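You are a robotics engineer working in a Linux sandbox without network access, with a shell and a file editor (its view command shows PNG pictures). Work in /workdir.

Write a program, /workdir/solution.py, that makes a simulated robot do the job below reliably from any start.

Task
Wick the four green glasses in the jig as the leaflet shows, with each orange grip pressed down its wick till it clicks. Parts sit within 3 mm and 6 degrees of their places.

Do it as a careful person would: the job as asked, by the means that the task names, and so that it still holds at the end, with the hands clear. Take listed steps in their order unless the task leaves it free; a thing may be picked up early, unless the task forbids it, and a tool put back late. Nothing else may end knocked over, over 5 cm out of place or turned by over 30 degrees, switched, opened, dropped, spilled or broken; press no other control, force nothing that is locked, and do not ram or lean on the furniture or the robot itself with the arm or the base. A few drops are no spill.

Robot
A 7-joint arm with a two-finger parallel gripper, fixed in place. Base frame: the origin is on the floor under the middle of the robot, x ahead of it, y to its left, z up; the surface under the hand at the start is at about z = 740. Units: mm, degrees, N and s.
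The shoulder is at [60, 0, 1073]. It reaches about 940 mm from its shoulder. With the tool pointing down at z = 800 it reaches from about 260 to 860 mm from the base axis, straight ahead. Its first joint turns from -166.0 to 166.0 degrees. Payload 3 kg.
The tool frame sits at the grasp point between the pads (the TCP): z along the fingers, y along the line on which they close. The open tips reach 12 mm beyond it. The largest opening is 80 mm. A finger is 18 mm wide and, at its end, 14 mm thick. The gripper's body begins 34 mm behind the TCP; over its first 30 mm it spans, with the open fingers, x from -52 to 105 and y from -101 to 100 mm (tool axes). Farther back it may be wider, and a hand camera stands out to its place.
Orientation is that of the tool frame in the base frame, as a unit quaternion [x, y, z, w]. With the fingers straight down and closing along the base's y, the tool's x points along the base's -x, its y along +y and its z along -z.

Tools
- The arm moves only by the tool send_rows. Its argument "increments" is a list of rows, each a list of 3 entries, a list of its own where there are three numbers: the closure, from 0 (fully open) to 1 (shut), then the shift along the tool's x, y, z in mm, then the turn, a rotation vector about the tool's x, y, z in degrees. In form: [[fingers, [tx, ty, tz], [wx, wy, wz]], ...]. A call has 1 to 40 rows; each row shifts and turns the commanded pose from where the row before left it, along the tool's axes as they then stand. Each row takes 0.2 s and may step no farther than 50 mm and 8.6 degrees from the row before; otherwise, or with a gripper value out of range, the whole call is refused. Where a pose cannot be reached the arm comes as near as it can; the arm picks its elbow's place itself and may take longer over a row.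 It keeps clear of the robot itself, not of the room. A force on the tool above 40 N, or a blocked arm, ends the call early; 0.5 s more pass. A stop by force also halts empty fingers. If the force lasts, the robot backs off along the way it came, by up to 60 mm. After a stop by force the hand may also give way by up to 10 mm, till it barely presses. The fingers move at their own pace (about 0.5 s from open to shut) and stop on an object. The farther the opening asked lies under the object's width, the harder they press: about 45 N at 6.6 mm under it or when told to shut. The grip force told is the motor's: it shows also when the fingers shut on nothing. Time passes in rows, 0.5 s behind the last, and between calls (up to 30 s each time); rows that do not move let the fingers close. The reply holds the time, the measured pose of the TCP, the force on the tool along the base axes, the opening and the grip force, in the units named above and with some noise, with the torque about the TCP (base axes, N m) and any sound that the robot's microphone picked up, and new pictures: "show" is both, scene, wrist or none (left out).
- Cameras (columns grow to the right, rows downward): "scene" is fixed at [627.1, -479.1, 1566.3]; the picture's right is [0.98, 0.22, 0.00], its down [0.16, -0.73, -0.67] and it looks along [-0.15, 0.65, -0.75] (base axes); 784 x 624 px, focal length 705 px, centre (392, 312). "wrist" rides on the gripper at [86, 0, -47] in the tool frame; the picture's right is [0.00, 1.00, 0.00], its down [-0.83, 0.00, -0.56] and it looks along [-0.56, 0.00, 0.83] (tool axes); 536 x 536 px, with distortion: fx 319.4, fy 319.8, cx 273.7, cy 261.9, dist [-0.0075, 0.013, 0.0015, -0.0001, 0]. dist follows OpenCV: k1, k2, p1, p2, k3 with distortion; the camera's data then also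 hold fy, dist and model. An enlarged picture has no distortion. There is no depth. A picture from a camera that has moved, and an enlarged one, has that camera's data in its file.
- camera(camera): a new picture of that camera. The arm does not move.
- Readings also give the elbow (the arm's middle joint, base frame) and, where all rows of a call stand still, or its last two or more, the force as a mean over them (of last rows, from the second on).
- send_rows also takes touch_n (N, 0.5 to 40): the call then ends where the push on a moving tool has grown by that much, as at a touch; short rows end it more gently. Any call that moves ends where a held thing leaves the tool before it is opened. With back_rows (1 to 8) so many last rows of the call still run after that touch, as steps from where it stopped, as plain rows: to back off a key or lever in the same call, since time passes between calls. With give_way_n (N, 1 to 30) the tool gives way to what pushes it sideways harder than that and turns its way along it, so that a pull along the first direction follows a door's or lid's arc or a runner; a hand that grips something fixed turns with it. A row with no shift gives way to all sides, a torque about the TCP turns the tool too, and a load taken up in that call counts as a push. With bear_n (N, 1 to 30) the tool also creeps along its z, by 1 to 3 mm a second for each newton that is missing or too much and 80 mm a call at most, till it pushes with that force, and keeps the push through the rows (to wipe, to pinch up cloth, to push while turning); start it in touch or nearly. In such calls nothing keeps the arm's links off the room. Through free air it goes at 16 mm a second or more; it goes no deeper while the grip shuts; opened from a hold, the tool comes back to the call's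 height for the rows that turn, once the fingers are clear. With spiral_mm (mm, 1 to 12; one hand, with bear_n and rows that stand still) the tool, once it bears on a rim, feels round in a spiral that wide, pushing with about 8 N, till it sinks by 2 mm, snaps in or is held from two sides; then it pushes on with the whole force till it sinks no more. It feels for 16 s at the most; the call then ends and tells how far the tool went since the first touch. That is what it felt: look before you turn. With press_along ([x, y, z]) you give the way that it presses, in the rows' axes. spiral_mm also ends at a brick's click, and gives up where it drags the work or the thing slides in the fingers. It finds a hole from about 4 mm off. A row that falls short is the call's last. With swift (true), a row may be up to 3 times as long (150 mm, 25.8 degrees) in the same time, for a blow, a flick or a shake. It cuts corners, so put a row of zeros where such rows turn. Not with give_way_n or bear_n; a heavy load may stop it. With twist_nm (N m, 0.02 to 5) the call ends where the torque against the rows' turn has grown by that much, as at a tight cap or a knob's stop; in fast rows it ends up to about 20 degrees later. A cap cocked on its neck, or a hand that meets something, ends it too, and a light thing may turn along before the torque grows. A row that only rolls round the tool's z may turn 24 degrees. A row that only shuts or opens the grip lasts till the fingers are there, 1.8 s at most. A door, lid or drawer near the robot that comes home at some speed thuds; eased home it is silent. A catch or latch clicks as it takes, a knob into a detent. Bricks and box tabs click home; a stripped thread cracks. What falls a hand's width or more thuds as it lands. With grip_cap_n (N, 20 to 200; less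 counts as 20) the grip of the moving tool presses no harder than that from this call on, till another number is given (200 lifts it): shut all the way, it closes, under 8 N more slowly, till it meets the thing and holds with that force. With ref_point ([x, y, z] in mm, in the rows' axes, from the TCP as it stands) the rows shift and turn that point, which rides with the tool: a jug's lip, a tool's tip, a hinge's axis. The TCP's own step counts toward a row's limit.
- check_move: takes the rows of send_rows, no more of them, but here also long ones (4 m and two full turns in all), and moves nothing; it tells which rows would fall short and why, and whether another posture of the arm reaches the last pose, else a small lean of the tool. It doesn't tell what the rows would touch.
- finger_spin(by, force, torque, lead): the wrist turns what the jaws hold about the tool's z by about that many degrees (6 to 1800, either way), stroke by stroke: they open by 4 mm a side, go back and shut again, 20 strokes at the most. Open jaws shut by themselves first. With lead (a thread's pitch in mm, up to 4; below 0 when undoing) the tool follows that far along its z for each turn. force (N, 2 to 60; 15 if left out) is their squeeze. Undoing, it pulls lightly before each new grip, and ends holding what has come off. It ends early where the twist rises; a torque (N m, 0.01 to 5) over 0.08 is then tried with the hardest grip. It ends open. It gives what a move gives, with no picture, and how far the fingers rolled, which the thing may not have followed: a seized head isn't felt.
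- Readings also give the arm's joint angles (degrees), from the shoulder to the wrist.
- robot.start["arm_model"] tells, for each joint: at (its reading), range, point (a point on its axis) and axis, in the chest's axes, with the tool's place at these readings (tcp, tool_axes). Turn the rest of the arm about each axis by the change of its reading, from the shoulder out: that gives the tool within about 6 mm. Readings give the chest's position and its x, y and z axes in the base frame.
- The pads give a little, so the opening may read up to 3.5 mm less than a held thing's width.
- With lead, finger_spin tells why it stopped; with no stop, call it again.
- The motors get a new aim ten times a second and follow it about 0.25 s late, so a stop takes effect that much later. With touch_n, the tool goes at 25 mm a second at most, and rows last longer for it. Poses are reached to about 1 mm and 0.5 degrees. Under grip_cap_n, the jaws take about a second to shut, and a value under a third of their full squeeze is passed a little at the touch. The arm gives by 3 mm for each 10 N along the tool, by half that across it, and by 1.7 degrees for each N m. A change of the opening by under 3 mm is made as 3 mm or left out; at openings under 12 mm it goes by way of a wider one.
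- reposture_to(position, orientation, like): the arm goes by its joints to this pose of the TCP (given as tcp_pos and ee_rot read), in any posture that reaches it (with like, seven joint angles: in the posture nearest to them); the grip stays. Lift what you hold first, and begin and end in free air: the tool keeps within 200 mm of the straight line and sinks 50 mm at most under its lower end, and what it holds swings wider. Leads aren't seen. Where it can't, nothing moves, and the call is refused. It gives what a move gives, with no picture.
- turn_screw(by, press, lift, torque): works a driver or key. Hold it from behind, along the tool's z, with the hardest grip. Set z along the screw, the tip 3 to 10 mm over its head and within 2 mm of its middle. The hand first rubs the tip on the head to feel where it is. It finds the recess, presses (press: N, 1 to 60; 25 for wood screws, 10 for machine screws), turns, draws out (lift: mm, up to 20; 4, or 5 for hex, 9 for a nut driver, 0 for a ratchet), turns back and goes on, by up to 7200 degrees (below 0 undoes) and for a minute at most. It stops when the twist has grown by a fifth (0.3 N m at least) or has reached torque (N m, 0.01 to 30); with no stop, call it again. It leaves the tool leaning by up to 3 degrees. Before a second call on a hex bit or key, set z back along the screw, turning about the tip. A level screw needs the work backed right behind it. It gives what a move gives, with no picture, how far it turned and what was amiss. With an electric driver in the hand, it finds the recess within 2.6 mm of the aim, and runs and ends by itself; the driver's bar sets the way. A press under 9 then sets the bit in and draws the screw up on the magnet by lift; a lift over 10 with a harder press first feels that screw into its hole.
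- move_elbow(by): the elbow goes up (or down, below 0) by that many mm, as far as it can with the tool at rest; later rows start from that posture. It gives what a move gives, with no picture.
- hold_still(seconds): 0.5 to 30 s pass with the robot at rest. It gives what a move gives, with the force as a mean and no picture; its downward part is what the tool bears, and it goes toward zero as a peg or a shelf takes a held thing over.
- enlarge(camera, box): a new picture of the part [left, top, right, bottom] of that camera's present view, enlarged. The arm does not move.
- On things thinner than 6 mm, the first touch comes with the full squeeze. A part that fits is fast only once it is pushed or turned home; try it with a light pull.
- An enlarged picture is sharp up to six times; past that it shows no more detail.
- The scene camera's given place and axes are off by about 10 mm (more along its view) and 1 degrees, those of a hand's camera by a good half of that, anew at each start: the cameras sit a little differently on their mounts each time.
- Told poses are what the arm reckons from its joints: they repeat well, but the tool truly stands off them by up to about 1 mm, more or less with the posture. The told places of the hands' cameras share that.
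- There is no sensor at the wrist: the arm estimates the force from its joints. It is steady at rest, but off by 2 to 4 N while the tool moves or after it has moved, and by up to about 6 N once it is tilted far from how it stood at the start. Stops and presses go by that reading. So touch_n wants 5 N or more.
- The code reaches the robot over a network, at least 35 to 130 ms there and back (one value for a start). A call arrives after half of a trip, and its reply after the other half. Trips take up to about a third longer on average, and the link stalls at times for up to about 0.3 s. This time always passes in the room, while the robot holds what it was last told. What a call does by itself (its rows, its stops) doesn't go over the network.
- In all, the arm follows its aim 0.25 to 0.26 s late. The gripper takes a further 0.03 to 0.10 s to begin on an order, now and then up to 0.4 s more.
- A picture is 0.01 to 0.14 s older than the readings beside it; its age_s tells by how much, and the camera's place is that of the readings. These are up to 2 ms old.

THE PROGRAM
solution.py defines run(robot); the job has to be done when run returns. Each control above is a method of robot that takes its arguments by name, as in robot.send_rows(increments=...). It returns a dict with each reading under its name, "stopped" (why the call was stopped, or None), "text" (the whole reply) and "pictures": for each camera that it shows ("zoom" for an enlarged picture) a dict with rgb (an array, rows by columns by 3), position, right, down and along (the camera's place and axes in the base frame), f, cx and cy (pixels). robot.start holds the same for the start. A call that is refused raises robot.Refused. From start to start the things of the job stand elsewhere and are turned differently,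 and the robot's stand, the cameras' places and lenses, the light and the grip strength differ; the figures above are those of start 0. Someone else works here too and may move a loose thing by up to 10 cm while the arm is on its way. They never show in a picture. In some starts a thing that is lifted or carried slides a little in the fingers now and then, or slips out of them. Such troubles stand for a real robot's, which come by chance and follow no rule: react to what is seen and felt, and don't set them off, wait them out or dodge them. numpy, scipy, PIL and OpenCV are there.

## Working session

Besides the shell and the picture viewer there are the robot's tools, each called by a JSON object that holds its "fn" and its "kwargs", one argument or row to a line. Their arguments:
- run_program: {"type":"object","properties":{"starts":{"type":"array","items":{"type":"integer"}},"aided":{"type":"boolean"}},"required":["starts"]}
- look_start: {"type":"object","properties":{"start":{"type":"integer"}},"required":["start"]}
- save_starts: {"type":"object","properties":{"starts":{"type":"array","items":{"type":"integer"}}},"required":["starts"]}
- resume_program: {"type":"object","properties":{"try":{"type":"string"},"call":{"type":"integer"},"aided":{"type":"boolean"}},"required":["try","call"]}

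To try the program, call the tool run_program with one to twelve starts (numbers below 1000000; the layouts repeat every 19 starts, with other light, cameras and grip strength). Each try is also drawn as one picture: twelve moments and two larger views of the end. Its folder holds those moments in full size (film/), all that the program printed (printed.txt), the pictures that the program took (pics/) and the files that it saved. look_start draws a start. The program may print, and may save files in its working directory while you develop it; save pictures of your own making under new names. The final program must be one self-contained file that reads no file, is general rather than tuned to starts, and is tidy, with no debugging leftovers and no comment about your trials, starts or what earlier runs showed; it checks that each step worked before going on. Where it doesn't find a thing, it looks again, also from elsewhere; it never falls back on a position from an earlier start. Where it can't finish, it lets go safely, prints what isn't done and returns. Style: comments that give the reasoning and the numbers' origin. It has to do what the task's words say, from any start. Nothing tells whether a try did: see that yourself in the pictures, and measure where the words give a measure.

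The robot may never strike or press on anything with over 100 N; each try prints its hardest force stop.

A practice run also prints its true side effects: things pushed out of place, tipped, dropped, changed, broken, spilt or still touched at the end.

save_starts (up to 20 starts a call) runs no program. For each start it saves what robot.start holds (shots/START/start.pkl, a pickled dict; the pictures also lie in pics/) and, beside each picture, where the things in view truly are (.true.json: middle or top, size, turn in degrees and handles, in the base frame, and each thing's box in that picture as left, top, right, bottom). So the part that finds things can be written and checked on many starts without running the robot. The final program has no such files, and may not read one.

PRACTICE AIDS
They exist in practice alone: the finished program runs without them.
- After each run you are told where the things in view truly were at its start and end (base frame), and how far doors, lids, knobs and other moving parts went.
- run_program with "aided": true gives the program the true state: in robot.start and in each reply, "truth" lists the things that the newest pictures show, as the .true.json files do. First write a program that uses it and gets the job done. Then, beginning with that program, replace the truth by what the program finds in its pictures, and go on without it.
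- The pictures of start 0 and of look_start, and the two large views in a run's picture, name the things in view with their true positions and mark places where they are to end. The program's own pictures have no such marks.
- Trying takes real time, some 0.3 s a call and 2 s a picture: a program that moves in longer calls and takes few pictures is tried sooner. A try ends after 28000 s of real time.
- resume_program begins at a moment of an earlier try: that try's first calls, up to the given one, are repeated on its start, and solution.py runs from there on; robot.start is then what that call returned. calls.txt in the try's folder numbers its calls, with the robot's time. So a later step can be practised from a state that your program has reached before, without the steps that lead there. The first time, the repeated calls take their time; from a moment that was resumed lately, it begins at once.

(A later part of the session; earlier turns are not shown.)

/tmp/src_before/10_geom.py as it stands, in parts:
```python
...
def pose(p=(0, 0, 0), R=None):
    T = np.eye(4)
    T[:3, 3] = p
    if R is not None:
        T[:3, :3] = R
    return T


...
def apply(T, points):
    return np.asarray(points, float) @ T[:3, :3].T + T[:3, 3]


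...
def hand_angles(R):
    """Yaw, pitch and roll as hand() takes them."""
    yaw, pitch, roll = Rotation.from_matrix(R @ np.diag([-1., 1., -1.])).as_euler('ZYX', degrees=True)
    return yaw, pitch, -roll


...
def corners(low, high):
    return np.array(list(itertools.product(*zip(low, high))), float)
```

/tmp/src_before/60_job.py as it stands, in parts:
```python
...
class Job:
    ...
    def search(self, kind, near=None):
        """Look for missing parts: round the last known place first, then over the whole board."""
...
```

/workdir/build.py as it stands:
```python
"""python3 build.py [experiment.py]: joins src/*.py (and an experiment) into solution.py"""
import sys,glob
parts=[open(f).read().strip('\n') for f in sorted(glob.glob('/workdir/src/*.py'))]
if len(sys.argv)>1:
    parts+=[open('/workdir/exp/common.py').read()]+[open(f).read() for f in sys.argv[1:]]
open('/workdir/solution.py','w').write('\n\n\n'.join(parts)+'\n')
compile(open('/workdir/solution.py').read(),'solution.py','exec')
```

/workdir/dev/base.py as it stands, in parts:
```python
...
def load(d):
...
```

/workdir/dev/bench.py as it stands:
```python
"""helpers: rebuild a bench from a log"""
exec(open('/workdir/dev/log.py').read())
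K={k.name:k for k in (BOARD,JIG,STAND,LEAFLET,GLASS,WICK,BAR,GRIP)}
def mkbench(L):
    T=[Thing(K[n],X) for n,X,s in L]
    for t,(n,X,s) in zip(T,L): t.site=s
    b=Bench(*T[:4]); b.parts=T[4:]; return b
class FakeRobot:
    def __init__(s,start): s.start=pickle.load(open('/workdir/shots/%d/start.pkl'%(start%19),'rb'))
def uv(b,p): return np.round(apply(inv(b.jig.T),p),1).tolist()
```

```bash
cd /workdir; cat exp/dropall.py exp/drop.py exp/dbg.py; cat dev/sum.py
```

```text
DROP=('glass','wick','bar','grip')
# lets go of parts on their way, to practise the recovery
import os,re
_start=int(re.search(r'start(\d+)',os.getcwd()).group(1)); _rng=np.random.default_rng(_start)
_when={k:int(_rng.integers(4)) for k in SEATS if k.name in DROP}; _seen={k:0 for k in SEATS}
_put=Job.put_in
def _put_in(s,goal,site):
    kind=s.held.kind; n=_seen[kind]; _seen[kind]+=1
    if _when.get(kind)==n:
        depth={GLASS:28,WICK:76}.get(kind,116)-SEATS[kind]; end=shifted(goal,UP*(depth+20))@inv(s.held.in_hand)
        stops=[s.arm.aim]+way(s.arm.aim,end,Room(s.bench),s.arm,s.arm.width,s.held)
        P=[(i,T) for i,(A,B) in enumerate(zip(stops,stops[1:])) for T in s.arm.between(A,B,10)]
        i,T=P[int(_rng.uniform(.1,1)*len(P))]
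        s.go(*stops[1:i+1],T); s.arm.open_to(s.held.width+16); s.arm.open_to(0)
        say('   NOTE dropped',kind.name,'from',uv(T[:3,3]),'call',len(s.robot.log)); s.check_hold()
    return _put(s,goal,site)
Job.put_in=_put_in
# development wrapper: logs the steps, and the errors against the truth when aided
import traceback
_job=None; _out=open('steps.txt','w')
def say(*a): print(*a,file=_out,flush=True)
def uv(p):
    return np.round(apply(inv(_job.bench.jig.T),p)[:2]).astype(int).tolist()+[round(float(p[2]),1)] if _job and _job.bench else np.round(p).tolist()
def err(kind,T):
    C=[t for t in _job.robot.truth if t['name'].split()[-1]==kind.name]
    if not C: return ''
    m=apply(T,kind.middle); t=min(C,key=lambda t:np.linalg.norm(t['centre']-m))
    return 'err %s tilt %.1f/%s'%(np.round(m-t['centre'],1),angle_between(T[:3,2],UP),t['tilt'])
_fit=fit; _quiet=[0]; _fits=[]
def fit(kind,guess,views,*a,**k):
    f=_fit(kind,guess,views,*a,**k)
    if not _quiet[0]:
        _fits.append((kind.name,guess,f.T,[v.n for v in views],a,k,f.support))
        say('      fit#%d'%(len(_fits)-1),kind.name,'v%d'%views[-1].n,'sup %.2f'%f.support,'moved',np.round(apply(f.T,kind.middle)-apply(guess,kind.middle),1),'%.1fdeg'%angle_between(f.T[:3,2],guess[:3,2]),err(kind,f.T))
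    return f
def _wrap(owner,name,before=None,after=None,quiet=False):
    f=getattr(owner,name) if owner else globals()[name]
    def g(*a,**k):
        if before: before(*a,**k)
        _quiet[0]+=quiet; t=time.process_time()
        try: r=f(*a,**k)
        except Trouble as e:
            if not getattr(e,'said',0): say('  !!',name,e,'| t',_job.arm.reply['t'],'tcp',uv(_job.arm.tool[:3,3]),'w',_job.arm.width); e.said=1
            raise
        finally: _quiet[0]-=quiet; _cpu[name]=_cpu.get(name,0)+time.process_time()-t
        if after: after(r,*a,**k)
        return r
    setattr(owner,name,g) if owner else globals().__setitem__(name,g)
_cpu={}; _nv=[0]
def _count(v,*a,**k): v.n=_nv[0]; _nv[0]+=1
_wrap(Eye,'look',after=_count)
def _ang(T): return np.round(hand_angles(T[:3,:3])).astype(int).tolist()
_wrap(Scout,'set_up',quiet=True,after=lambda r,j:say('setup fix',j.eye.fix[:3,3],turn_of(j.eye.fix[:3,:3]),'grey',j.eye.grey,'z %.1f'%j.bench.jig.T[2,3],[uv(t.T[:3,3]) for t in (j.bench.board,j.bench.stand,j.bench.leaflet)]))
_miss=[0]
_wrap(Scout,'count_in',quiet=True,before=lambda j,k,v:_miss.append(j.missing(k)),after=lambda r,j,kind,*a:_miss.pop() and say('count',kind.name,'missing',j.missing(kind),[(uv(p.middle),round(p.tilt),p.site) for p in j.bench.of(kind)]))
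_last=[None]
_wrap(Bench,'make_out',after=lambda f,*a,**k:_last.__setitem__(0,f))
_wrap(Scout,'inspect',quiet=True,after=lambda r,j,part:say('   inspect',r,part.kind.name,uv(apply(_last[0].T,part.kind.middle)),'v%d'%(_nv[0]-1),'sup %.2f'%_last[0].support,np.round(_last[0].shares,2),err(part.kind,_last[0].T)))
_snaps={}
def _snap(j): _snaps[len(j.robot.log)]=[(t.kind.name,t.T.copy(),t.site) for t in [j.bench.board,j.bench.jig,j.bench.stand,j.bench.leaflet]+j.bench.parts],set(j.bench.clicked)
_wrap(Job,'pick',before=lambda j,p:_snap(j) or say('PICK',p.part.kind.name,uv(p.part.middle),'tilt %d'%p.part.tilt,'hand',_ang(p.pick),'along',p.hold.key[3],'open',p.opening,'site',p.site,_ang(p.goal@inv(p.hold.swung(p.part.T))@p.pick),'skew',p.hold.skew,'cost %.1f'%p.cost,'call',len(j.robot.log)),after=lambda r,j,p:say('   width',j.arm.width,j.arm.reply['gripper_force']))
_wrap(Scout,'feel_to',after=lambda r,j,goal,force,**k:r and say('   touch',force,'above goal %.1f'%(j.arm.tool[2,3]-goal[2,3]),'F',j.arm.force,j.arm.reply.get('heard',''),'' if 'changed by as much' in j.arm.stopped else j.arm.stopped))
_wrap(Job,'put_down',before=lambda j,g:say('   PUT DOWN',uv(g[:3,3]),'tilt %d'%angle_between(g[:3,2],UP)))
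_wrap(Job,'replan',after=lambda r,j,k:say('   REPLAN site',r[1],_ang(r[0]@inv(j.held.in_hand)),'call',len(j.robot.log)))
_wrap(Scout,'look_round',before=lambda j,n:say('LOOK ROUND',uv(n),'v%d'%_nv[0],'call',len(j.robot.log)))
_wrap(Scout,'sweep',before=lambda j:say('SWEEP','v%d'%_nv[0]))
_wrap(Scout,'take_stock',quiet=True)
_wrap(Scout,'follow_blocks',before=lambda j,v:_last.append((j.bench.jig.T,j.bench.stand.T)),after=lambda r,j,v:[say('   NOTE block moved',t.kind.name,t.T[:3,3]-T[:3,3],err(t.kind,t.T)) for t,T in zip((j.bench.jig,j.bench.stand),_last.pop()) if not np.allclose(t.T,T)])
_wrap(Arm,'unwind',before=lambda a,z:say('   NOTE unwind',a.joints))
def _tab(r,view,near,share):
    W=[t for t in _job.robot.truth if 'wick' in t['name'].split()[-1]]
    t=min(W,key=lambda t:np.linalg.norm(t['centre'][:2]-near[:2])) if W else {}
    say('      tab v%d'%view.n,None if r is None else ((r-near)@view.tool[:3,:3]).round(2),'true z',t.get('foot_top_z',[0])[0],t.get('tilt'))
_wrap(None,'find_tab',quiet=True,after=_tab)
def _held(f,kind,H,view):
    _fits.append((kind.name,view.tool@H,f.T,[view.n],(4,[3,.3,3,.5,5,.5]),{},f.support)); T=inv(view.tool)@f.T
    say('      held fit#%d'%(len(_fits)-1),kind.name,'v%d'%view.n,'sup %.2f'%f.support,'slid',(T-H)[:3,3].round(1),'%.1fdeg'%angle_between(T[:3,2],H[:3,2]),err(kind,f.T))
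_wrap(None,'fit_held',quiet=True,after=_held)
for _n in ('advance','put_in','see_site','see_held','press_again','check_seat','recover'): _wrap(Job,_n)
for _n in ('travel','go'): _wrap(Scout,_n)
for _n in ('way','best_plan','calibrate','find_threads'): _wrap(None,_n)
_note=Arm.note
def _n2(s,r):
    _note(s,r)
    if r.get('heard') and 'snap' not in str(r['heard']): say('   HEARD',r['heard'],r['t'])
Arm.note=_n2
_Job=Job; _run=run
class Job(_Job):
    def __init__(s,robot):
        global _job
        _job=s; _Job.__init__(s,robot)
def run(robot):
    robot=Tap(robot)
    try: _run(robot)
    except Exception as e:
        say(traceback.format_exc()[-700:] if not isinstance(e,Trouble) else 'ENDED '+str(e)); print('ENDED',repr(e)[:150])
    say('cpu',{k:round(v) for k,v in _cpu.items() if v>2},'views',_nv[0])
    b=_job.bench
    robot.save(fix=_job.eye.fix,grey=_job.eye.grey,fits=_fits,snaps=_snaps,bench=b and [(t.kind.name,t.T,t.site) for t in [b.board,b.jig,b.stand,b.leaflet]+b.parts])
"""sum.py RUN... : what was out of the ordinary"""
import sys,glob,re
for r in sys.argv[1:]:
  for d in sorted(glob.glob("/workdir/runs/"+r+("" if "start" in r else "*"))):
    L=open(d+'/steps.txt').read().split('\n'); print('==',d.split('/')[-1],'picks',sum(l.startswith('PICK') for l in L)); last=''; n=0
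    for l in L:
        if l.startswith('PICK'): last=l
        odd='!!' in l or l.startswith(('ENDED','Traceback','  File')) or 'HEARD' in l or 'PUT DOWN' in l or 'Error' in l or 'NOTE' in l
        m=re.search(r'fit#.* sup ([\d.]+)',l)
        if m and float(m.group(1))<.5: odd=True
        m=re.search(r'err \[(.*?)\]',l)
        if m and 'fit#' in l and 2.8<max(abs(float(x)) for x in m.group(1).split())<25: odd=True
        if l.startswith('count') and 'missing 0' not in l: odd=True
        if odd:
            n+=1
            if n>int(__import__('os').environ.get('N',12)): continue
            if last: print(' ',re.sub(r'\s+',' ',last)[:130]); last=''
            print('    ',re.sub(r'\s+',' ',l)[:150])
    if n>12: print('   ... odd lines:',n)
    import pickle,numpy as np
    D=pickle.load(open(d+'/log.pkl','rb')); TT=[x['truth'] for n,k,x in D['log'] if x.get('truth') and 'pictures' in x and x['pictures']]
    jig=[t for T in TT for t in T if 'jig' in t['name']]
    if jig:
        j=jig[-1]; a=np.radians(j['yaw']); res=[]; worst=0
        for kind,z in (('glass',31),('wick',54.5),('bar',64),('grip',79)):
            for u in (-123,-41,41,123):
                p=np.array(j['centre'])+[u*np.cos(a),u*np.sin(a),z]; C=[t for T in TT for t in T if t['name'].endswith(kind) and np.linalg.norm(t['centre']-p)<10][-1:] or [t for t in TT[-1] if t['name'].endswith(kind)] or [j]
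                t=min(C,key=lambda t:np.linalg.norm(t['centre']-p)); e=np.linalg.norm(t['centre']-p); yaw=abs((t['yaw']-j['yaw'])%180-90) if kind=='bar' else 0
                worst=max(worst,e*(e<20))
                if e>3 or t['tilt']>4 or yaw>5: res.append((kind,u,round(float(e),1),t['tilt'],yaw))
        res=[r for r in res if r!=next((q for q in res if q[2]>20),None)]
        print('   VERDICT','ok' if not res else res,'worst %.1f'%worst,open(d+'/printed.txt').read()[:200].replace('\n',' '))
```

```bash
cd /workdir; echo "DROP=('wick',)" > exp/dropall.py; python3 build.py exp/dbg.py exp/dropall.py exp/drop.py
```

```text
(no output)
```

{"fn": "run_program", "kwargs": {
  "starts": [61,63,64,65,66,68],
  "aided": true
}}

```text
start 61: the program ran to its end; ended at 896 s after 429 calls; force stops 0; side effects: none; picture: runs/026_start61/film.png
truly, at the start (base frame, mm): wicking jig middle [467.0, 337.0, 766.0], turned -45.0 degrees; candle glass middle [231.0, 501.0, 783.0], turned -144.0 degrees; candle glass middle [346.0, 538.0, 783.0], turned 99.0 degrees; candle glass middle [438.0, 508.0, 783.0], turned -116.0 degrees; candle glass middle [112.0, 470.0, 783.0], turned -170.0 degrees; waxed wick middle [586.0, 132.0, 805.0], turned -45.0 degrees; waxed wick middle [617.0, 101.0, 805.0], turned -45.0 degrees; waxed wick middle [648.0, 70.0, 805.0], turned -45.0 degrees; waxed wick middle [680.0, 39.0, 805.0], turned -45.0 degrees; centring bar middle [436.0, 211.0, 759.0], turned -4.0 degrees; centring bar middle [798.0, 173.0, 759.0], turned 119.0 degrees; centring bar middle [725.0, 141.0, 759.0], turned 45.0 degrees; centring bar middle [551.0, 95.0, 759.0], turned -55.0 degrees; wick grip middle [348.0, 335.0, 760.0], turned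 -45.0 degrees; wick grip middle [402.0, 151.0, 760.0], turned 48.0 degrees; wick grip middle [506.0, 409.0, 760.0], turned 136.0 degrees
truly, at the end (base frame, mm): wicking jig middle [467.0, 337.0, 766.0], turned -45.0 degrees; candle glass middle [437.0, 366.0, 797.0], turned 143.0 degrees; candle glass middle [379.0, 424.0, 797.0], turned 96.0 degrees; candle glass middle [495.0, 308.0, 797.0], turned -167.0 degrees; candle glass middle [553.0, 250.0, 797.0], turned 98.0 degrees; waxed wick middle [553.0, 250.0, 820.0], turned -47.0 degrees; waxed wick middle [379.0, 425.0, 820.0], turned -19.0 degrees; waxed wick middle [496.0, 309.0, 820.0], turned -18.0 degrees; waxed wick middle [438.0, 367.0, 820.0], turned 22.0 degrees; centring bar middle [437.0, 367.0, 830.0], turned 45.0 degrees; centring bar middle [553.0, 250.0, 830.0], turned 45.0 degrees; centring bar middle [496.0, 309.0, 830.0], turned 46.0 degrees; centring bar middle [378.0, 425.0, 830.0], turned 44.0 degrees; wick grip middle [379.0, 425.0, 845.0], turned -59.0 degrees; wick grip middle [553.0, 250.0, 845.0], turned 64.0 degrees; wick grip middle [438.0, 367.0, 845.0], turned 107.0 degrees

start 63: the program ran to its end; ended at 710 s after 356 calls; force stops 1, the hardest at 62 N; side effects: none; picture: runs/026_start63/film.png
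truly, at the start (base frame, mm): wicking jig middle [608.0, 337.0, 766.0], turned -45.0 degrees; candle glass middle [429.0, 494.0, 783.0], turned 96.0 degrees; candle glass middle [529.0, 623.0, 778.0], turned 58.0 degrees; candle glass middle [344.0, 393.0, 783.0], turned 31.0 degrees; candle glass middle [399.0, 600.0, 783.0], turned 74.0 degrees; waxed wick middle [728.0, 132.0, 805.0], turned -45.0 degrees; waxed wick middle [759.0, 101.0, 805.0], turned -45.0 degrees; waxed wick middle [790.0, 70.0, 805.0], turned -45.0 degrees; waxed wick middle [821.0, 39.0, 805.0], turned -45.0 degrees; centring bar middle [766.0, 344.0, 759.0], turned -66.0 degrees; centring bar middle [660.0, 144.0, 759.0], turned -123.0 degrees; centring bar middle [830.0, 163.0, 759.0], turned 50.0 degrees; centring bar middle [829.0, 238.0, 759.0], turned 80.0 degrees; wick grip middle [438.0, 298.0, 760.0], turned 70.0 degrees; wick grip middle [537.0, 185.0, 760.0], turned -139.0 degrees; wick grip middle [680.0, 373.0, 760.0], turned -121.0 degrees
truly, at the end (base frame, mm): wicking jig middle [608.0, 337.0, 766.0], turned -45.0 degrees; candle glass middle [579.0, 366.0, 797.0], turned -6.0 degrees; candle glass middle [521.0, 424.0, 797.0], turned 61.0 degrees; candle glass middle [637.0, 307.0, 797.0], turned -15.0 degrees; candle glass middle [695.0, 249.0, 797.0], turned 29.0 degrees; waxed wick middle [580.0, 366.0, 820.0], turned -19.0 degrees; waxed wick middle [694.0, 249.0, 820.0], turned -53.0 degrees; waxed wick middle [638.0, 308.0, 820.0], turned -35.0 degrees; waxed wick middle [522.0, 424.0, 820.0], turned -32.0 degrees; centring bar middle [637.0, 307.0, 830.0], turned 46.0 degrees; centring bar middle [694.0, 249.0, 830.0], turned -134.0 degrees; centring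 bar middle [521.0, 425.0, 830.0], turned 46.0 degrees; centring bar middle [580.0, 365.0, 830.0], turned -133.0 degrees; wick grip middle [694.0, 249.0, 845.0], turned 70.0 degrees; wick grip middle [580.0, 366.0, 845.0], turned -124.0 degrees; wick grip middle [638.0, 308.0, 845.0], turned -124.0 degrees

start 64: the program ran to its end; ended at 762 s after 383 calls; force stops 0; side effects: none; picture: runs/026_start64/film.png
truly, at the start (base frame, mm): wicking jig middle [467.0, 407.0, 766.0], turned -45.0 degrees; candle glass middle [250.0, 411.0, 783.0], turned -60.0 degrees; candle glass middle [153.0, 585.0, 783.0], turned 12.0 degrees; candle glass middle [265.0, 614.0, 783.0], turned 20.0 degrees; candle glass middle [374.0, 630.0, 783.0], turned -139.0 degrees; waxed wick middle [586.0, 203.0, 805.0], turned -45.0 degrees; waxed wick middle [617.0, 172.0, 805.0], turned -45.0 degrees; waxed wick middle [648.0, 141.0, 805.0], turned -45.0 degrees; waxed wick middle [680.0, 110.0, 805.0], turned -45.0 degrees; centring bar middle [689.0, 332.0, 759.0], turned 76.0 degrees; centring bar middle [791.0, 257.0, 759.0], turned -25.0 degrees; centring bar middle [621.0, 369.0, 759.0], turned -20.0 degrees; centring bar middle [725.0, 177.0, 759.0], turned 141.0 degrees; wick grip middle [313.0, 363.0, 760.0], turned -108.0 degrees; wick grip middle [435.0, 254.0, 760.0], turned -83.0 degrees; wick grip middle [508.0, 144.0, 760.0], turned 179.0 degrees
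truly, at the end (base frame, mm): wicking jig middle [467.0, 407.0, 766.0], turned -45.0 degrees; candle glass middle [380.0, 495.0, 797.0], turned -61.0 degrees; candle glass middle [553.0, 321.0, 797.0], turned -80.0 degrees; candle glass middle [496.0, 379.0, 797.0], turned -53.0 degrees; candle glass middle [438.0, 437.0, 797.0], turned -122.0 degrees; waxed wick middle [381.0, 494.0, 820.0], turned -5.0 degrees; waxed wick middle [496.0, 380.0, 820.0], turned -24.0 degrees; waxed wick middle [438.0, 437.0, 820.0], turned -18.0 degrees; centring bar middle [438.0, 437.0, 830.0], turned 45.0 degrees; centring bar middle [495.0, 380.0, 830.0], turned -135.0 degrees; centring bar middle [554.0, 321.0, 830.0], turned 45.0 degrees; centring bar middle [381.0, 495.0, 830.0], turned -135.0 degrees; wick grip middle [496.0, 380.0, 845.0], turned -124.0 degrees; wick grip middle [554.0, 321.0, 845.0], turned -83.0 degrees; wick grip middle [381.0, 494.0, 845.0], turned -150.0 degrees; wick grip middle [438.0, 437.0, 845.0], turned 166.0 degrees

start 65: the program ran to its end; ended at 676 s after 306 calls; force stops 0; side effects: none; picture: runs/026_start65/film.png
truly, at the start (base frame, mm): wicking jig middle [573.0, 301.0, 766.0], turned -45.0 degrees; candle glass middle [362.0, 413.0, 783.0], turned 163.0 degrees; candle glass middle [265.0, 390.0, 783.0], turned -87.0 degrees; candle glass middle [375.0, 580.0, 783.0], turned -18.0 degrees; candle glass middle [274.0, 518.0, 783.0], turned 113.0 degrees; waxed wick middle [692.0, 97.0, 805.0], turned -45.0 degrees; waxed wick middle [723.0, 66.0, 805.0], turned -45.0 degrees; waxed wick middle [754.0, 35.0, 805.0], turned -45.0 degrees; waxed wick middle [786.0, 4.0, 805.0], turned -45.0 degrees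; centring bar middle [760.0, 284.0, 759.0], turned 115.0 degrees; centring bar middle [598.0, 124.0, 759.0], turned -12.0 degrees; centring bar middle [739.0, 131.0, 759.0], turned -24.0 degrees; centring bar middle [907.0, 136.0, 759.0], turned 9.0 degrees; wick grip middle [393.0, 235.0, 760.0], turned 63.0 degrees; wick grip middle [465.0, 211.0, 760.0], turned 173.0 degrees; wick grip middle [639.0, 338.0, 760.0], turned 155.0 degrees
truly, at the end (base frame, mm): wicking jig middle [573.0, 301.0, 766.0], turned -45.0 degrees; candle glass middle [487.0, 389.0, 797.0], turned 146.0 degrees; candle glass middle [602.0, 273.0, 797.0], turned -153.0 degrees; candle glass middle [545.0, 331.0, 797.0], turned -77.0 degrees; candle glass middle [661.0, 215.0, 797.0], turned 55.0 degrees; waxed wick middle [602.0, 274.0, 820.0], turned -14.0 degrees; waxed wick middle [661.0, 215.0, 820.0], turned -48.0 degrees; waxed wick middle [487.0, 389.0, 820.0], turned -29.0 degrees; waxed wick middle [545.0, 331.0, 820.0], turned 19.0 degrees; centring bar middle [487.0, 389.0, 830.0], turned -135.0 degrees; centring bar middle [602.0, 274.0, 830.0], turned -133.0 degrees; centring bar middle [662.0, 214.0, 830.0], turned 46.0 degrees; centring bar middle [545.0, 330.0, 830.0], turned 46.0 degrees; wick grip middle [545.0, 331.0, 845.0], turned 62.0 degrees; wick grip middle [602.0, 274.0, 845.0], turned 173.0 degrees; wick grip middle [487.0, 389.0, 845.0], turned 170.0 degrees

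start 66: the program ran to its end; ended at 708 s after 335 calls; force stops 0; side effects: none; picture: runs/026_start66/film.png
truly, at the start (base frame, mm): wicking jig middle [467.0, 407.0, 766.0], turned -45.0 degrees; candle glass middle [119.0, 560.0, 783.0], turned 135.0 degrees; candle glass middle [238.0, 678.0, 783.0], turned 35.0 degrees; candle glass middle [204.0, 420.0, 783.0], turned 161.0 degrees; candle glass middle [366.0, 605.0, 783.0], turned -137.0 degrees; waxed wick middle [586.0, 203.0, 805.0], turned -45.0 degrees; waxed wick middle [617.0, 172.0, 805.0], turned -45.0 degrees; waxed wick middle [648.0, 141.0, 805.0], turned -45.0 degrees; waxed wick middle [680.0, 110.0, 805.0], turned -45.0 degrees; centring bar middle [796.0, 243.0, 759.0], turned 81.0 degrees; centring bar middle [718.0, 173.0, 759.0], turned -36.0 degrees; centring bar middle [622.0, 367.0, 759.0], turned -45.0 degrees; centring bar middle [637.0, 214.0, 759.0], turned 137.0 degrees; wick grip middle [319.0, 377.0, 760.0], turned -78.0 degrees; wick grip middle [474.0, 142.0, 760.0], turned 122.0 degrees; wick grip middle [547.0, 430.0, 760.0], turned 66.0 degrees
truly, at the end (base frame, mm): wicking jig middle [467.0, 407.0, 766.0], turned -45.0 degrees; candle glass middle [379.0, 494.0, 797.0], turned 103.0 degrees; candle glass middle [553.0, 320.0, 797.0], turned -42.0 degrees; candle glass middle [439.0, 437.0, 797.0], turned 177.0 degrees; candle glass middle [497.0, 379.0, 797.0], turned 164.0 degrees; waxed wick middle [439.0, 437.0, 820.0], turned -11.0 degrees; waxed wick middle [497.0, 379.0, 820.0], turned -21.0 degrees; waxed wick middle [553.0, 321.0, 820.0], turned -32.0 degrees; centring bar middle [379.0, 494.0, 830.0], turned -135.0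 degrees; centring bar middle [439.0, 437.0, 830.0], turned 45.0 degrees; centring bar middle [496.0, 378.0, 830.0], turned 44.0 degrees; centring bar middle [553.0, 320.0, 830.0], turned -135.0 degrees; wick grip middle [553.0, 321.0, 845.0], turned -106.0 degrees; wick grip middle [379.0, 494.0, 845.0], turned 167.0 degrees; wick grip middle [497.0, 379.0, 845.0], turned 36.0 degrees; wick grip middle [439.0, 437.0, 845.0], turned -141.0 degrees

start 68: the program ran to its end; ended at 861 s after 410 calls; force stops 0; side effects: none; picture: runs/026_start68/film.png
truly, at the start (base frame, mm): wicking jig middle [573.0, 372.0, 766.0], turned -45.0 degrees; candle glass middle [236.0, 520.0, 783.0], turned -119.0 degrees; candle glass middle [322.0, 571.0, 783.0], turned 63.0 degrees; candle glass middle [385.0, 321.0, 783.0], turned -116.0 degrees; candle glass middle [556.0, 518.0, 783.0], turned -109.0 degrees; waxed wick middle [692.0, 168.0, 805.0], turned -45.0 degrees; waxed wick middle [723.0, 136.0, 805.0], turned -45.0 degrees; waxed wick middle [754.0, 105.0, 805.0], turned -45.0 degrees; waxed wick middle [786.0, 74.0, 805.0], turned -45.0 degrees; centring bar middle [677.0, 393.0, 759.0], turned -50.0 degrees; centring bar middle [733.0, 45.0, 759.0], turned 113.0 degrees; centring bar middle [792.0, 126.0, 759.0], turned -45.0 degrees; centring bar middle [861.0, 175.0, 759.0], turned 113.0 degrees; wick grip middle [454.0, 370.0, 760.0], turned -45.0 degrees; wick grip middle [544.0, 169.0, 760.0], turned 109.0 degrees; wick grip middle [611.0, 448.0, 760.0], turned -175.0 degrees
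truly, at the end (base frame, mm): wicking jig middle [573.0, 372.0, 766.0], turned -45.0 degrees; candle glass middle [487.0, 459.0, 797.0], turned -134.0 degrees; candle glass middle [660.0, 286.0, 797.0], turned -1.0 degrees; candle glass middle [545.0, 400.0, 797.0], turned -162.0 degrees; candle glass middle [603.0, 344.0, 797.0], turned -151.0 degrees; waxed wick middle [545.0, 400.0, 820.0], turned -21.0 degrees; waxed wick middle [603.0, 344.0, 820.0], turned -34.0 degrees; waxed wick middle [488.0, 460.0, 820.0], turned -16.0 degrees; waxed wick middle [660.0, 286.0, 820.0], turned 51.0 degrees; centring bar middle [661.0, 286.0, 830.0], turned -136.0 degrees; centring bar middle [546.0, 400.0, 830.0], turned 45.0 degrees; centring bar middle [603.0, 344.0, 830.0], turned -135.0 degrees; centring bar middle [488.0, 459.0, 830.0], turned 45.0 degrees; wick grip middle [603.0, 344.0, 845.0], turned -30.0 degrees; wick grip middle [660.0, 286.0, 845.0], turned 83.0 degrees; wick grip middle [488.0, 460.0, 845.0], turned 162.0 degrees
```

```bash
cd /workdir; N=14 python3 dev/sum.py 026
```

```text
== 026_start61 picks 19
  PICK grip [-24, 79, 759.6] tilt 0 hand [75, 0, 0] along 0 open 31.0 site None [60, 0, 0] skew 0 cost 0.9 call 71
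      PUT DOWN [-180, -144, 751.4] tilt 0
  PICK wick [317, -60, 804.9] tilt 0 hand [3, 0, 0] along 6 open 19.0 site 1 [48, 0, 0] skew 0 cost 0.3 call 159
      NOTE dropped wick from [27, -11, 956.9] call 170
      !! advance the wick slipped out of the fingers | t 359.6 tcp [27, -11, 957.0] w 0.0
      NOTE block moved jig [0.68 0.1 0. ] err [ 0.2 0.2 -0.6] tilt 0.0/0
  PICK wick [317, -62, 804.9] tilt 0 hand [3, -1, -1] along 6 open 19.0 site 3 [33, 0, 0] skew 0 cost 0.4 call 224
      fit#27 wick v67 sup 0.04 moved [-0. 0.7 0. ] 0.0deg err [ 149.3 -238.5 -16.1] tilt 0.9/5
      !! pick the wick is not where it was | t 473.7 tcp [317, -63, 890.8] w 18.9
   VERDICT ok worst 2.3 
== 026_start63 picks 17
  PICK grip [26, 77, 759.5] tilt 0 hand [36, 0, 0] along 0 open 31.0 site None [30, 0, 0] skew 0 cost 0.0 call 72
      PUT DOWN [-19, -124, 751.7] tilt 0
  PICK wick [229, -60, 805.3] tilt 0 hand [1, 0, 0] along 6 open 19.0 site 1 [31, 0, 0] skew 0 cost 0.3 call 163
      NOTE dropped wick from [-41, 2, 927.6] call 171
      !! advance the wick slipped out of the fingers | t 341.2 tcp [-42, 2, 928.3] w 0.0
  PICK bar [172, -100, 758.8] tilt 0 hand [57, -8, 0] along -24 open 32.0 site 3 [46, -8, 0] skew 0 cost 5.2 call 250
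      fit#36 wick v68 sup 0.49 moved [ 0.1 0.2 -0. ] 0.2deg err [0.3 0.6 0.4] tilt 0.3/0
   VERDICT ok worst 1.5 
== 026_start64 picks 17
  PICK wick [317, -61, 804.8] tilt 0 hand [-2, 0, 0] along 6 open 19.0 site 2 [43, 0, 0] skew 0 cost 0.3 call 210
      NOTE dropped wick from [194, -34, 957.5] call 218
      !! advance the wick slipped out of the fingers | t 420.3 tcp [193, -33, 957.6] w 0.0
   VERDICT ok worst 2.2 
== 026_start65 picks 17
  PICK wick [274, -61, 804.8] tilt 0 hand [2, 0, 0] along 6 open 19.0 site 0 [47, 0, 0] skew 0 cost 0.3 call 93
      HEARD thud 226.9
      NOTE dropped wick from [82, -32, 956.9] call 101
      !! advance the wick slipped out of the fingers | t 227.9 tcp [81, -32, 956.8] w 0.0
   VERDICT ok worst 2.1 
== 026_start66 picks 18
  PICK grip [41, 73, 760.8] tilt 0 hand [48, 0, 0] along 0 open 31.0 site None [30, 0, 0] skew 0 cost 0.0 call 57
      PUT DOWN [81, -145, 752.8] tilt 0
  PICK wick [362, -60, 806.3] tilt 0 hand [15, 0, 0] along 6 open 19.0 site 3 [30, 0, 0] skew 0 cost 0.3 call 183
      NOTE dropped wick from [199, -20, 928.4] call 191
      !! advance the wick slipped out of the fingers | t 377.5 tcp [199, -20, 928.9] w 0.0
   VERDICT ok worst 1.5 
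== 026_start68 picks 19
  PICK grip [-27, 81, 759.1] tilt 0 hand [85, 7, 0] along 0 open 31.0 site None [60, 8, 0] skew 0 cost 1.7 call 71
      PUT DOWN [-260, 75, 750.8] tilt 0
  PICK wick [362, -60, 804.3] tilt 0 hand [10, 0, 0] along 6 open 19.0 site 1 [40, 0, 0] skew 0 cost 0.3 call 154
      NOTE dropped wick from [12, -42, 926.0] call 162
      !! advance the wick slipped out of the fingers | t 323.2 tcp [11, -41, 926.2] w 0.0
  PICK wick [9, -101, 755.6] tilt 94 hand [49, -27, 0] along -22 open 19.0 site None [60, 68, 0] skew 0 cost 12.8 call 222
      PUT DOWN [-259, -125, 750.8] tilt 0
      !! put_down the wick is not where it was left | t 494.2 tcp [-223, -113, 938.5] w 11.3
   VERDICT ok worst 2.3 
```

```bash
cd /workdir; grep -n -i "force\b.*above\|stop" runs/026_start63/calls.txt | head; head -3 runs/026_start63/calls.txt | cut -c1-300; sed -n 1,60p runs/026_start63/steps.txt | cut -c1-200
```

```text
1 3.8 s send_rows
2 4.6 s move_elbow
3 5.5 s move_elbow
setup fix [  5.39  -5.13 -12.09] [-0.17 -0.05 -0.4 ] grey [106.26 103.82  89.  ] z 751.7 [[2, -34, 739.7], [296, -61, 751.7], [65, 174, 739.7]]
   inspect True glass [-237, -15, 782.7] v12 sup 0.71 [0.73 0.75 0.65] err [ 0.6  0.  -0.3] tilt 0.1/0
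   inspect True glass [-226, -147, 782.9] v15 sup 0.72 [0.77 0.72 0.67] err [ 0.2 -0.3 -0.1] tilt 0.3/0
   inspect True glass [-333, 38, 782.8] v18 sup 0.66 [0.71 0.74 0.52] err [ 0.1 -0.7 -0.2] tilt 0.2/0
   inspect False glass [477, 145, 765.1] v19 sup 0.45 [0.45] err [ 619.3 -391.2  -17.9] tilt 90.0/0
   inspect False glass [477, 144, 765.4] v20 sup 0.47 [0.47] err [ 618.1 -392.   -17.6] tilt 90.0/0
   inspect True glass [-258, 147, 777.8] v23 sup 0.79 [0.83 0.83 0.7 ] err [ 0.9  0.2 -0.2] tilt 24.6/25
count glass missing 0 [([-237, -15, 782.7], 0, None), ([-226, -147, 782.9], 0, None), ([-333, 38, 782.8], 0, None), ([-258, 147, 777.8], 25, None)]
count wick missing 0 [([362, -60, 805.2], 0, None), ([230, -60, 805.3], 0, None), ([318, -61, 805.3], 0, None), ([274, -61, 805.2], 0, None)]
count bar missing 0 [([281, 34, 758.6], 0, None), ([174, -100, 758.8], 0, None), ([227, 87, 758.9], 0, None), ([107, 117, 758.8], 0, None)]
count grip missing 0 [([120, -102, 759.4], 0, None), ([26, 77, 759.5], 0, None), ([58, -158, 759.4], 0, None), ([-92, -147, 759.6], 0, None)]
PICK grip [26, 77, 759.5] tilt 0 hand [36, 0, 0] along 0 open 31.0 site None [30, 0, 0] skew 0 cost 0.0 call 72
      fit#0 grip v24 sup 1.00 moved [ 0.1  0.  -0.1] 0.1deg err [ 0.7  0.2 -0.6] tilt 0.1/0
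   width 12.4 37.0
   PUT DOWN [-19, -124, 751.7] tilt 0
   touch 7 above goal 3.0 F [ 1.1 -0.6  2.2]  
   inspect True grip [-18, -124, 760.0] v27 sup 0.93 [0.89 0.96 0.95] err [ 0.1 -0.1 -0. ] tilt 0.0/0
PICK glass [-258, 147, 777.8] tilt 24 hand [45, -5, 0] along 0 open 68.0 site 0 [50, -30, 0] skew 0 cost 2.7 call 90
      fit#1 glass v28 sup 0.74 moved [ 0.4 -0.   0.2] 0.5deg err [ 1.3  0.1 -0.1] tilt 24.5/25
   width 51.0 37.2
      held fit#2 glass v29 sup 0.87 slid [ 0.8  0.4 -0.4] 0.3deg err [-0.4  0.7 -0.2] tilt 0.2/1
      fit#3 jig v29 sup 0.74 moved [1.1 0.4 0. ] 0.0deg err [ 1.1  0.3 -0.2] tilt 0.0/0
   touch 7 above goal 4.7 F [ 1.1 -4.   1.6]  
      fit#4 glass v30 sup 0.79 moved [0.4 0.7 0.1] 0.2deg err [ 1.   0.5 -0.2] tilt 0.2/0
PICK glass [-238, -15, 782.7] tilt 0 hand [98, 0, 0] along 0 open 68.0 site 1 [-4, 0, 0] skew 0 cost 0.1 call 102
      fit#5 glass v31 sup 0.65 moved [-0.2  0.1 -0.2] 0.1deg err [ 0.4  0.2 -0.5] tilt 0.2/0
   width 52.0 37.0
      held fit#6 glass v32 sup 0.84 slid [ 0.3 -0.9 -0.7] 0.4deg err [-0.4 -0.   1. ] tilt 0.7/0
      fit#7 jig v32 sup 0.58 moved [-0.9 -0.8  0. ] 0.0deg err [ 0.2 -0.5 -0.2] tilt 0.0/0
   touch 7 above goal 3.7 F [ 1.2 -1.   1.9]  
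      fit#8 glass v33 sup 0.83 moved [0.5 0.2 0.2] 0.1deg err [ 0.4 -0.6 -0. ] tilt 0.1/0
PICK glass [-228, -144, 782.9] tilt 0 hand [51, 0, 0] along 0 open 68.0 site 2 [6, 0, 0] skew 0 cost 0.0 call 117
      fit#9 glass v34 sup 0.70 moved [-0.2 -0.2 -0. ] 0.2deg err [ 0.  -0.4 -0.1] tilt 0.5/0
   width 52.0 37.0
      held fit#10 glass v35 sup 0.83 slid [-0.4 -1.  -0.4] 0.5deg err [-0.1 -0.  -0.5] tilt 0.4/0
      fit#11 jig v35 sup 0.62 moved [-0.7 -0.9  0. ] 0.0deg err [-0.5 -1.3 -0.2] tilt 0.0/0
   touch 7 above goal 3.7 F [ 1.1 -0.7  3.1]  
      fit#12 glass v36 sup 0.84 moved [ 0.4 -0.1  0.4] 0.1deg err [-0.9 -0.1  0.2] tilt 0.1/0
PICK glass [-333, 42, 782.8] tilt 0 hand [55, 0, 0] along 0 open 68.0 site 3 [9, 0, 0] skew 0 cost 0.0 call 132
      fit#13 glass v37 sup 0.64 moved [ 0.1  0.1 -0.1] 0.0deg err [ 0.2 -0.6 -0.3] tilt 0.2/0
   width 52.0 37.3
      held fit#14 glass v38 sup 0.87 slid [ 0.6 -0.4 -0.7] 0.5deg err [-0.7 -0.5  0.4] tilt 0.7/1
      fit#15 jig v38 sup 0.56 moved [-0.8 -0.7 -0. ] 0.0deg err [-1.3 -2.  -0.2] tilt 0.0/0
   touch 7 above goal 3.8 F [ 1.7 -2.1  2.1]  
      fit#16 glass v39 sup 0.79 moved [0.3 0.7 0. ] 0.1deg err [-0.1 -0.3 -0.1] tilt 0.1/0
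PICK wick [361, -62, 805.2] tilt 0 hand [5, 0, 0] along 6 open 19.0 site 0 [36, 0, 0] skew 0 cost 0.3 call 144
      fit#17 wick v40 sup 1.00 moved [-0.3  0.1 -0. ] 0.1deg err [ 0.2 -0.4  0.2] tilt 0.1/0
   width 2.0 36.4
      tab v41 [ 1.41 -0.48 -0.01] true z 844.0 0
      fit#18 glass v41 sup 0.78 moved [-0.8 -0.7 -0. ] 0.0deg err [ 0.1 -0.2 -0.2] tilt 0.2/0
   touch 6 above goal 6.4 F [ 1.2 -3.2  4.4]  
      tab v42 [ 0.09 -1.7  -0.  ] true z 773.0 1
      fit#19 wick v45 sup 0.98 moved [ 0.3 -0.5  0. ] 0.1deg err [ 0.5 -0.6  0.3] tilt 0.0/0
PICK wick [229, -60, 805.3] tilt 0 hand [1, 0, 0] along 6 open 19.0 site 1 [31, 0, 0] skew 0 cost 0.3 call 163
      fit#20 wick v46 sup 1.00 moved [-1.1  0.5 -0. ] 0.0deg err [-1.   0.1  0.2] tilt 0.1/0
   width 2.0 37.3
   NOTE dropped wick from [-41, 2, 927.6] call 171
  !! advance the wick slipped out of the fingers | t 341.2 tcp [-42, 2, 928.3] w 0.0
LOOK ROUND [-42, 2, 928.3] v47 call 173
count wick missing 0 [([317, -61, 805.3], 0, None), ([273, -61, 805.2], 0, None), ([-123, 4, 820.3], 0, 0), ([-41, 3, 820.3], 0, 1)]
```

```bash
cd /workdir; cat > /tmp/c.py <<'E'
exec(open('/workdir/dev/bench.py').read())
D=pickle.load(open('/workdir/runs/026_start63/log.pkl','rb')); b=mkbench(D['bench'])
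L=D['log']
for i,(n,k,x) in enumerate(L):
    if x.get('stopped') and 'changed by as much' not in x['stopped']:
        for m in range(max(i-3,0),i+3):
            n,k,x=L[m]
            print(m,n,{a:(v if a!='increments' else len(v)) for a,v in k.items()},x.get('t'),'tcp_pos' in x and uv(b,np.array(x['tcp_pos'])),x.get('ft_force'),x.get('gripper_width'),x.get('stopped'),x.get('heard'))
        print(L[i][2]['text'][:700]); print(np.round([r[1] for r in L[i][1]['increments']],1).tolist())
E
python3 /tmp/c.py; sed -n 60,140p runs/026_start63/steps.txt | cut -c1-170 | grep -v "fit#"
```

```text
291 enlarge {'camera': 'wrist', 'box': [0, 0, 536, 536]} None False None None None None
292 send_rows {'increments': 3} 583.5 [118.6, -101.0, 54.9] [0.4, -2.6, 0.3] 31.4 None None
293 send_rows {'increments': 11, 'touch_n': 7} 586.3 [118.9, -100.2, 15.1] [1.2, -1.6, 1.5] 31.4 None None
294 send_rows {'increments': 1} 587.2 [118.9, -100.2, 15.6] [0.1, -2.1, 1.7] 12.4 stopped in row 1: the force on the tool passed its limit at 62 N (the readings are from after the stop); the commanded pose is now the measured one None
295 send_rows {'increments': 16} 591.1 [-123.4, 4.7, 152.3] [1.1, -0.9, -1.0] 12.4 None None
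296 enlarge {'camera': 'wrist', 'box': [0, 0, 536, 536]} None False None None None None
t: 587.2
tcp_pos: [621.6, 180.2, 767.5]
ee_rot: [-0.4, 0.914, 0.026, 0.058]
ft_force: [0.1, -2.1, 1.7]
mean force: [-1.91, -2.12, 8.19]
torque: [0.14, 0.0, -0.02]
gripper_width: 12.4
gripper_force: 37.3
joint angles: [17.7, 35.5, 0.4, 120.7, 11.2, 17.8, -39.7]
elbow: [299.1, 77.1, 1282.1]
joints allow a turn about the tool's z of: [190.0, -220.0]
chest position: [-0.1, 0.1, 1073.1]
chest axes: [[1.0, 0.0, 0.0001], [0.0, 1.0, 0.0], [-0.0001, 0.0, 1.0]]
stops so far: 1, the hardest at 62 N
stopped in row 1: the force on the tool passed its limit at 62 N (the readings are from after the stop); the commanded pose is now the measured one
[[0.0, 0.0, 0.0]]
count wick missing 0 [([317, -61, 805.3], 0, None), ([273, -61, 805.2], 0, None), ([-123, 4, 820.3], 0, 0), ([-41, 3, 820.3], 0, 1)]
PICK wick [317, -61, 805.3] tilt 0 hand [3, 0, 0] along 6 open 19.0 site 2 [33, 0, 0] skew 0 cost 0.3 call 185
   width 2.0 37.2
      tab v52 [ 1.5  -1.05  0.  ] true z 846.0 1
   touch 6 above goal 5.5 F [ 0.4 -1.7  1.9]  
      tab v53 [-1.2  -1.11 -0.  ] true z 773.0 1
PICK wick [273, -61, 805.2] tilt 0 hand [15, 0, 0] along 6 open 19.0 site 3 [15, 0, 0] skew 0 cost 0.3 call 210
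   width 2.0 37.0
      tab v58 [ 1.   -0.76 -0.  ] true z 846.0 1
   touch 6 above goal 5.5 F [ 0.  -1.8  0.6]  
      tab v59 [ 0.04  1.08 -0.  ] true z 773.0 1
PICK bar [281, 34, 758.6] tilt 0 hand [-40, -8, 0] along 0 open 80.0 site 0 [-44, -8, 0] skew 0 cost 4.1 call 232
   width 71.4 37.2
   touch 7 above goal 4.0 F [ 0.3 -2.9  2. ]  
PICK bar [172, -100, 758.8] tilt 0 hand [57, -8, 0] along -24 open 32.0 site 3 [46, -8, 0] skew 0 cost 5.2 call 250
   width 15.0 36.9
   touch 7 above goal 4.2 F [-0.9 -1.9  0.8]  
PICK bar [227, 87, 758.9] tilt 0 hand [170, 7, 0] along 0 open 80.0 site 1 [-44, 7, 0] skew 0 cost 3.9 call 262
   width 71.2 37.1
   touch 7 above goal 4.1 F [ 3.  -1.9  2.5]  
PICK bar [107, 118, 758.8] tilt 0 hand [-155, 15, 0] along 0 open 80.0 site 2 [-44, 15, 0] skew 0 cost 4.7 call 274
   width 71.2 36.8
   touch 7 above goal 4.0 F [ 3.2 -2.1  2.4]  
PICK grip [118, -101, 759.4] tilt 0 hand [47, -7, 0] along 0 open 31.0 site 0 [32, -8, 0] skew 0 cost 4.8 call 290
   width 12.4 37.3
   touch 7 above goal 4.0 F [-1.6 -3.5  2.5] snap 
PICK grip [56, -156, 759.4] tilt 0 hand [25, 0, 0] along 0 open 31.0 site 1 [40, 0, 0] skew 0 cost 4.8 call 302
   width 12.4 37.2
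   touch 7 above goal 4.9 F [-0.1 -2.9  3. ]  
   touch 12 above goal 12.8 F [-0.6 -2.3  2.9] snap 
PICK grip [-94, -144, 759.6] tilt 0 hand [33, 0, 0] along 0 open 31.0 site 3 [33, 0, 0] skew 0 cost 4.8 call 315
   width 12.4 36.6
   touch 12 above goal 17.2 F [ 0.2 -2.2  2. ] snap 
PICK grip [-20, -122, 760.0] tilt 0 hand [25, 0, 0] along 0 open 31.0 site 2 [28, 0, 0] skew 0 cost 4.9 call 328
   width 12.6 37.0
   touch 7 above goal 4.0 F [-0.2 -3.   2.5] snap 
LOOK ROUND [0, 0, 765.8] v87 call 340
cpu {'travel': 5, 'look': 3, 'calibrate': 4, 'set_up': 12, 'make_out': 11, 'way': 5, 'inspect': 11, 'count_in': 16, 'best_plan': 52, 'pick': 2, 'advance': 63, 'fit_held':
```

```bash
cd /workdir; cat dev/log.py | head -40; cat > /tmp/c.py <<'E'
exec(open('/workdir/dev/bench.py').read())
import glob,re
rows=[]
for d in sorted(glob.glob('/workdir/runs/02[3-6]_*')):
    try: D=pickle.load(open(d+'/log.pkl','rb'))
    except Exception as e: continue
    L=D['log']; b=mkbench(D['bench']); prev=None
    for i,(n,k,x) in enumerate(L):
        if n=='send_rows' and len(k['increments'])==1 and k['increments'][0][0]==1 and prev is not None and x['gripper_width']>1:
            m=re.search(r'mean force: \[(.*?)\]',x['text']); mf=np.array(eval(m.group(1))) if m else np.zeros(3)
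            T=pose(prev['tcp_pos'],Rotation.from_quat(prev['ee_rot']).as_matrix())
            tip=apply(T,corners((-9,-8,12),(9,8,12)))[:,2].min()-752
            rows.append((d[-11:],i,x['gripper_width'],prev['gripper_width'],round(tip,1),round(hand_angles(T[:3,:3])[1]),(mf-prev['ft_force']).round(1),round(x['tcp_pos'][2]-prev['tcp_pos'][2],1),bool(x['stopped'])))
        if 'tcp_pos' in x: prev=x
print(len(rows))
for r in sorted(rows,key=lambda r:-abs(r[6][2]))[:25]: print(r)
G=[r for r in rows if 11<r[2]<13.5]
print(np.percentile([r[4] for r in G],[0,10,50,90,100]),len(G))
for r in sorted(G,key=lambda r:r[4])[:12]: print(r)
E
python3 /tmp/c.py
```

```text
exec(open('/workdir/dev/base.py').read())
def loadrun(d):
    D=pickle.load(open(d+'/log.pkl','rb')); eye=FakeEye(); eye.fix=D.get('fix',np.eye(4)); V=[]; w=80.
    if 'grey' in D: eye.grey=D['grey']
    for name,k,x in D['log']:
        w=x.get('gripper_width',w)
        if 'zoom' in x.get('pictures',{}):
            p=dict(x['pictures']['zoom']); p['rgb']=cv2.imdecode(p['rgb'],1); v=View(p,eye,w); v.truth=x.get('truth'); V.append(v)
    return eye,V,D
def plane(v,origin,a,b,ra,rb,s=8,grid=5):
    """picture rectified onto a plane, with a mm grid"""
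    A,B=np.meshgrid(np.arange(ra[0],ra[1],1/s),np.arange(rb[1],rb[0],-1/s))
    im=sample(v.rgb[:,:,::-1].copy(),v.pixels(origin+A[...,None]*a+B[...,None]*b))
    im=np.clip(255*(im/255.)**.7,0,255).astype(np.uint8)
    o=im.copy()
    for x in range(int(np.ceil(ra[0]/grid)*grid),int(ra[1]),grid):
        X=int((x-ra[0])*s); cv2.line(o,(X,0),(X,o.shape[0]),(255,255,0),1); cv2.putText(im,str(x),(X+1,10),0,.35,(0,255,255))
    for y in range(int(np.ceil(rb[0]/grid)*grid),int(rb[1]),grid):
        Y=int((rb[1]-y)*s); cv2.line(o,(0,Y),(o.shape[1],Y),(255,255,0),1); cv2.putText(im,str(y),(0,Y-1),0,.35,(0,255,255))
    return cv2.addWeighted(im,.75,o,.25,0)
451
('026_start63', 294, 12.4, 31.4, np.float64(1.9), -7, array([-3.1, -0.5,  6.7]), 0.5, True)
('024_start55', 78, 2.0, 19.3, np.float64(73.1), 0, array([ 1. , -0.6,  3. ]), 0.6, False)
('024_start55', 97, 2.0, 19.0, np.float64(71.8), 0, array([-0.1,  0.8,  2.9]), 1.2, False)
('025_start49', 547, 13.3, 30.6, np.float64(0.4), -7, array([ 1.1,  0.4, -2.3]), 0.0, False)
('024_start49', 84, 51.3, 68.7, np.float64(36.4), 0, array([-0.6,  0.4,  2.2]), 0.3, False)
('/023_start0', 105, 2.0, 18.7, np.float64(71.4), 0, array([0.2, 0.9, 2. ]), 1.2, False)
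('026_start65', 97, 2.0, 19.3, np.float64(72.0), 0, array([-0.2, -0.2,  2. ]), 0.8, False)
('/024_start1', 197, 2.0, 19.0, np.float64(73.5), 0, array([-0.4, -0.1,  1.9]), 0.7, False)
('024_start48', 143, 2.0, 19.0, np.float64(71.8), 0, array([-0.6,  0.5,  1.9]), 1.2, False)
('/023_start2', 135, 2.0, 19.1, np.float64(72.9), 0, array([-0.4, -0. ,  1.8]), 0.7, False)
('/023_start4', 160, 2.0, 19.0, np.float64(72.5), 0, array([-0.1,  0. ,  1.7]), 0.8, False)
('024_start55', 116, 2.0, 19.0, np.float64(73.2), 0, array([ 0.5, -0.2,  1.7]), 0.5, False)
('026_start61', 105, 51.8, 69.1, np.float64(37.0), 0, array([ 0.3, -0.5,  1.7]), 0.1, False)
('/023_start4', 216, 2.0, 19.0, np.float64(72.1), 0, array([ 0.9, -0.4,  1.6]), 1.2, False)
('024_start43', 139, 2.1, 18.9, np.float64(72.5), 0, array([-0.6, -0.2,  1.6]), 1.2, False)
('025_start49', 231, 2.0, 19.0, np.float64(72.4), 0, array([0.8, 0. , 1.6]), 0.4, False)
('024_start52', 114, 51.9, 69.0, np.float64(36.6), 0, array([-0.1, -0.4,  1.5]), 0.1, False)
('025_start61', 273, 1.9, 19.2, np.float64(73.2), 0, array([-0.2,  0.2,  1.5]), 0.6, False)
('/023_start4', 120, 51.1, 68.8, np.float64(36.3), 0, array([-1. ,  0.5,  1.4]), 0.0, False)
('/023_start4', 132, 2.0, 19.4, np.float64(72.2), 0, array([ 0. , -0.4,  1.4]), 0.7, False)
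('024_start48', 250, 13.2, 30.8, np.float64(2.1), 7, array([-0.2, -0.3, -1.4]), 0.1, False)
('026_start65', 251, 12.8, 31.3, np.float64(1.6), 30, array([-0.2, -0.5,  1.4]), -0.4, False)
('/023_start1', 157, 2.0, 19.0, np.float64(73.7), 0, array([-0.3,  0.1,  1.3]), 1.0, False)
('/023_start2', 253, 12.8, 32.0, np.float64(1.6), -8, array([0.6, 0.6, 1.3]), 0.6, False)
('024_start46', 152, 2.0, 19.0, np.float64(72.0), 0, array([-0.3,  0.2,  1.3]), 0.9, False)
[-9.5  0.4  1.3  2.2  3.4] 114
('/023_start1', 389, 12.7, 23.3, np.float64(-9.5), -22, array([-0.1,  0.1, -0. ]), 0.0, False)
('/024_start1', 348, 12.6, 30.7, np.float64(-8.4), -15, array([-0.1, -0.3, -0.4]), 0.0, False)
('025_start49', 559, 13.3, 31.3, np.float64(0.1), 0, array([ 0.1, -0.1,  0.1]), 0.0, False)
('025_start49', 572, 13.3, 31.3, np.float64(0.1), -8, array([ 0.1,  0. , -0.8]), 0.0, False)
('024_start50', 256, 13.3, 31.5, np.float64(0.2), 0, array([-0.1, -0.5, -0.1]), 0.0, False)
('024_start43', 302, 12.9, 31.2, np.float64(0.3), 0, array([-0. , -0.4, -0.2]), 0.0, False)
('024_start48', 268, 13.0, 31.2, np.float64(0.3), 0, array([0. , 0.1, 0. ]), 0.0, False)
('024_start50', 269, 13.3, 31.2, np.float64(0.3), -7, array([-0.1,  0.1, -0. ]), 0.0, False)
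('024_start54', 294, 13.4, 31.3, np.float64(0.3), 0, array([-0. , -0.8, -0. ]), 0.2, False)
('/023_start0', 279, 12.5, 30.8, np.float64(0.4), 0, array([-0.1, -0. , -0. ]), 0.0, False)
('024_start50', 243, 13.3, 30.8, np.float64(0.4), 0, array([0.3, 0.1, 0.1]), 0.0, False)
('024_start50', 285, 13.3, 31.2, np.float64(0.4), 0, array([-0.7,  0.2,  0.6]), 0.1, False)
```

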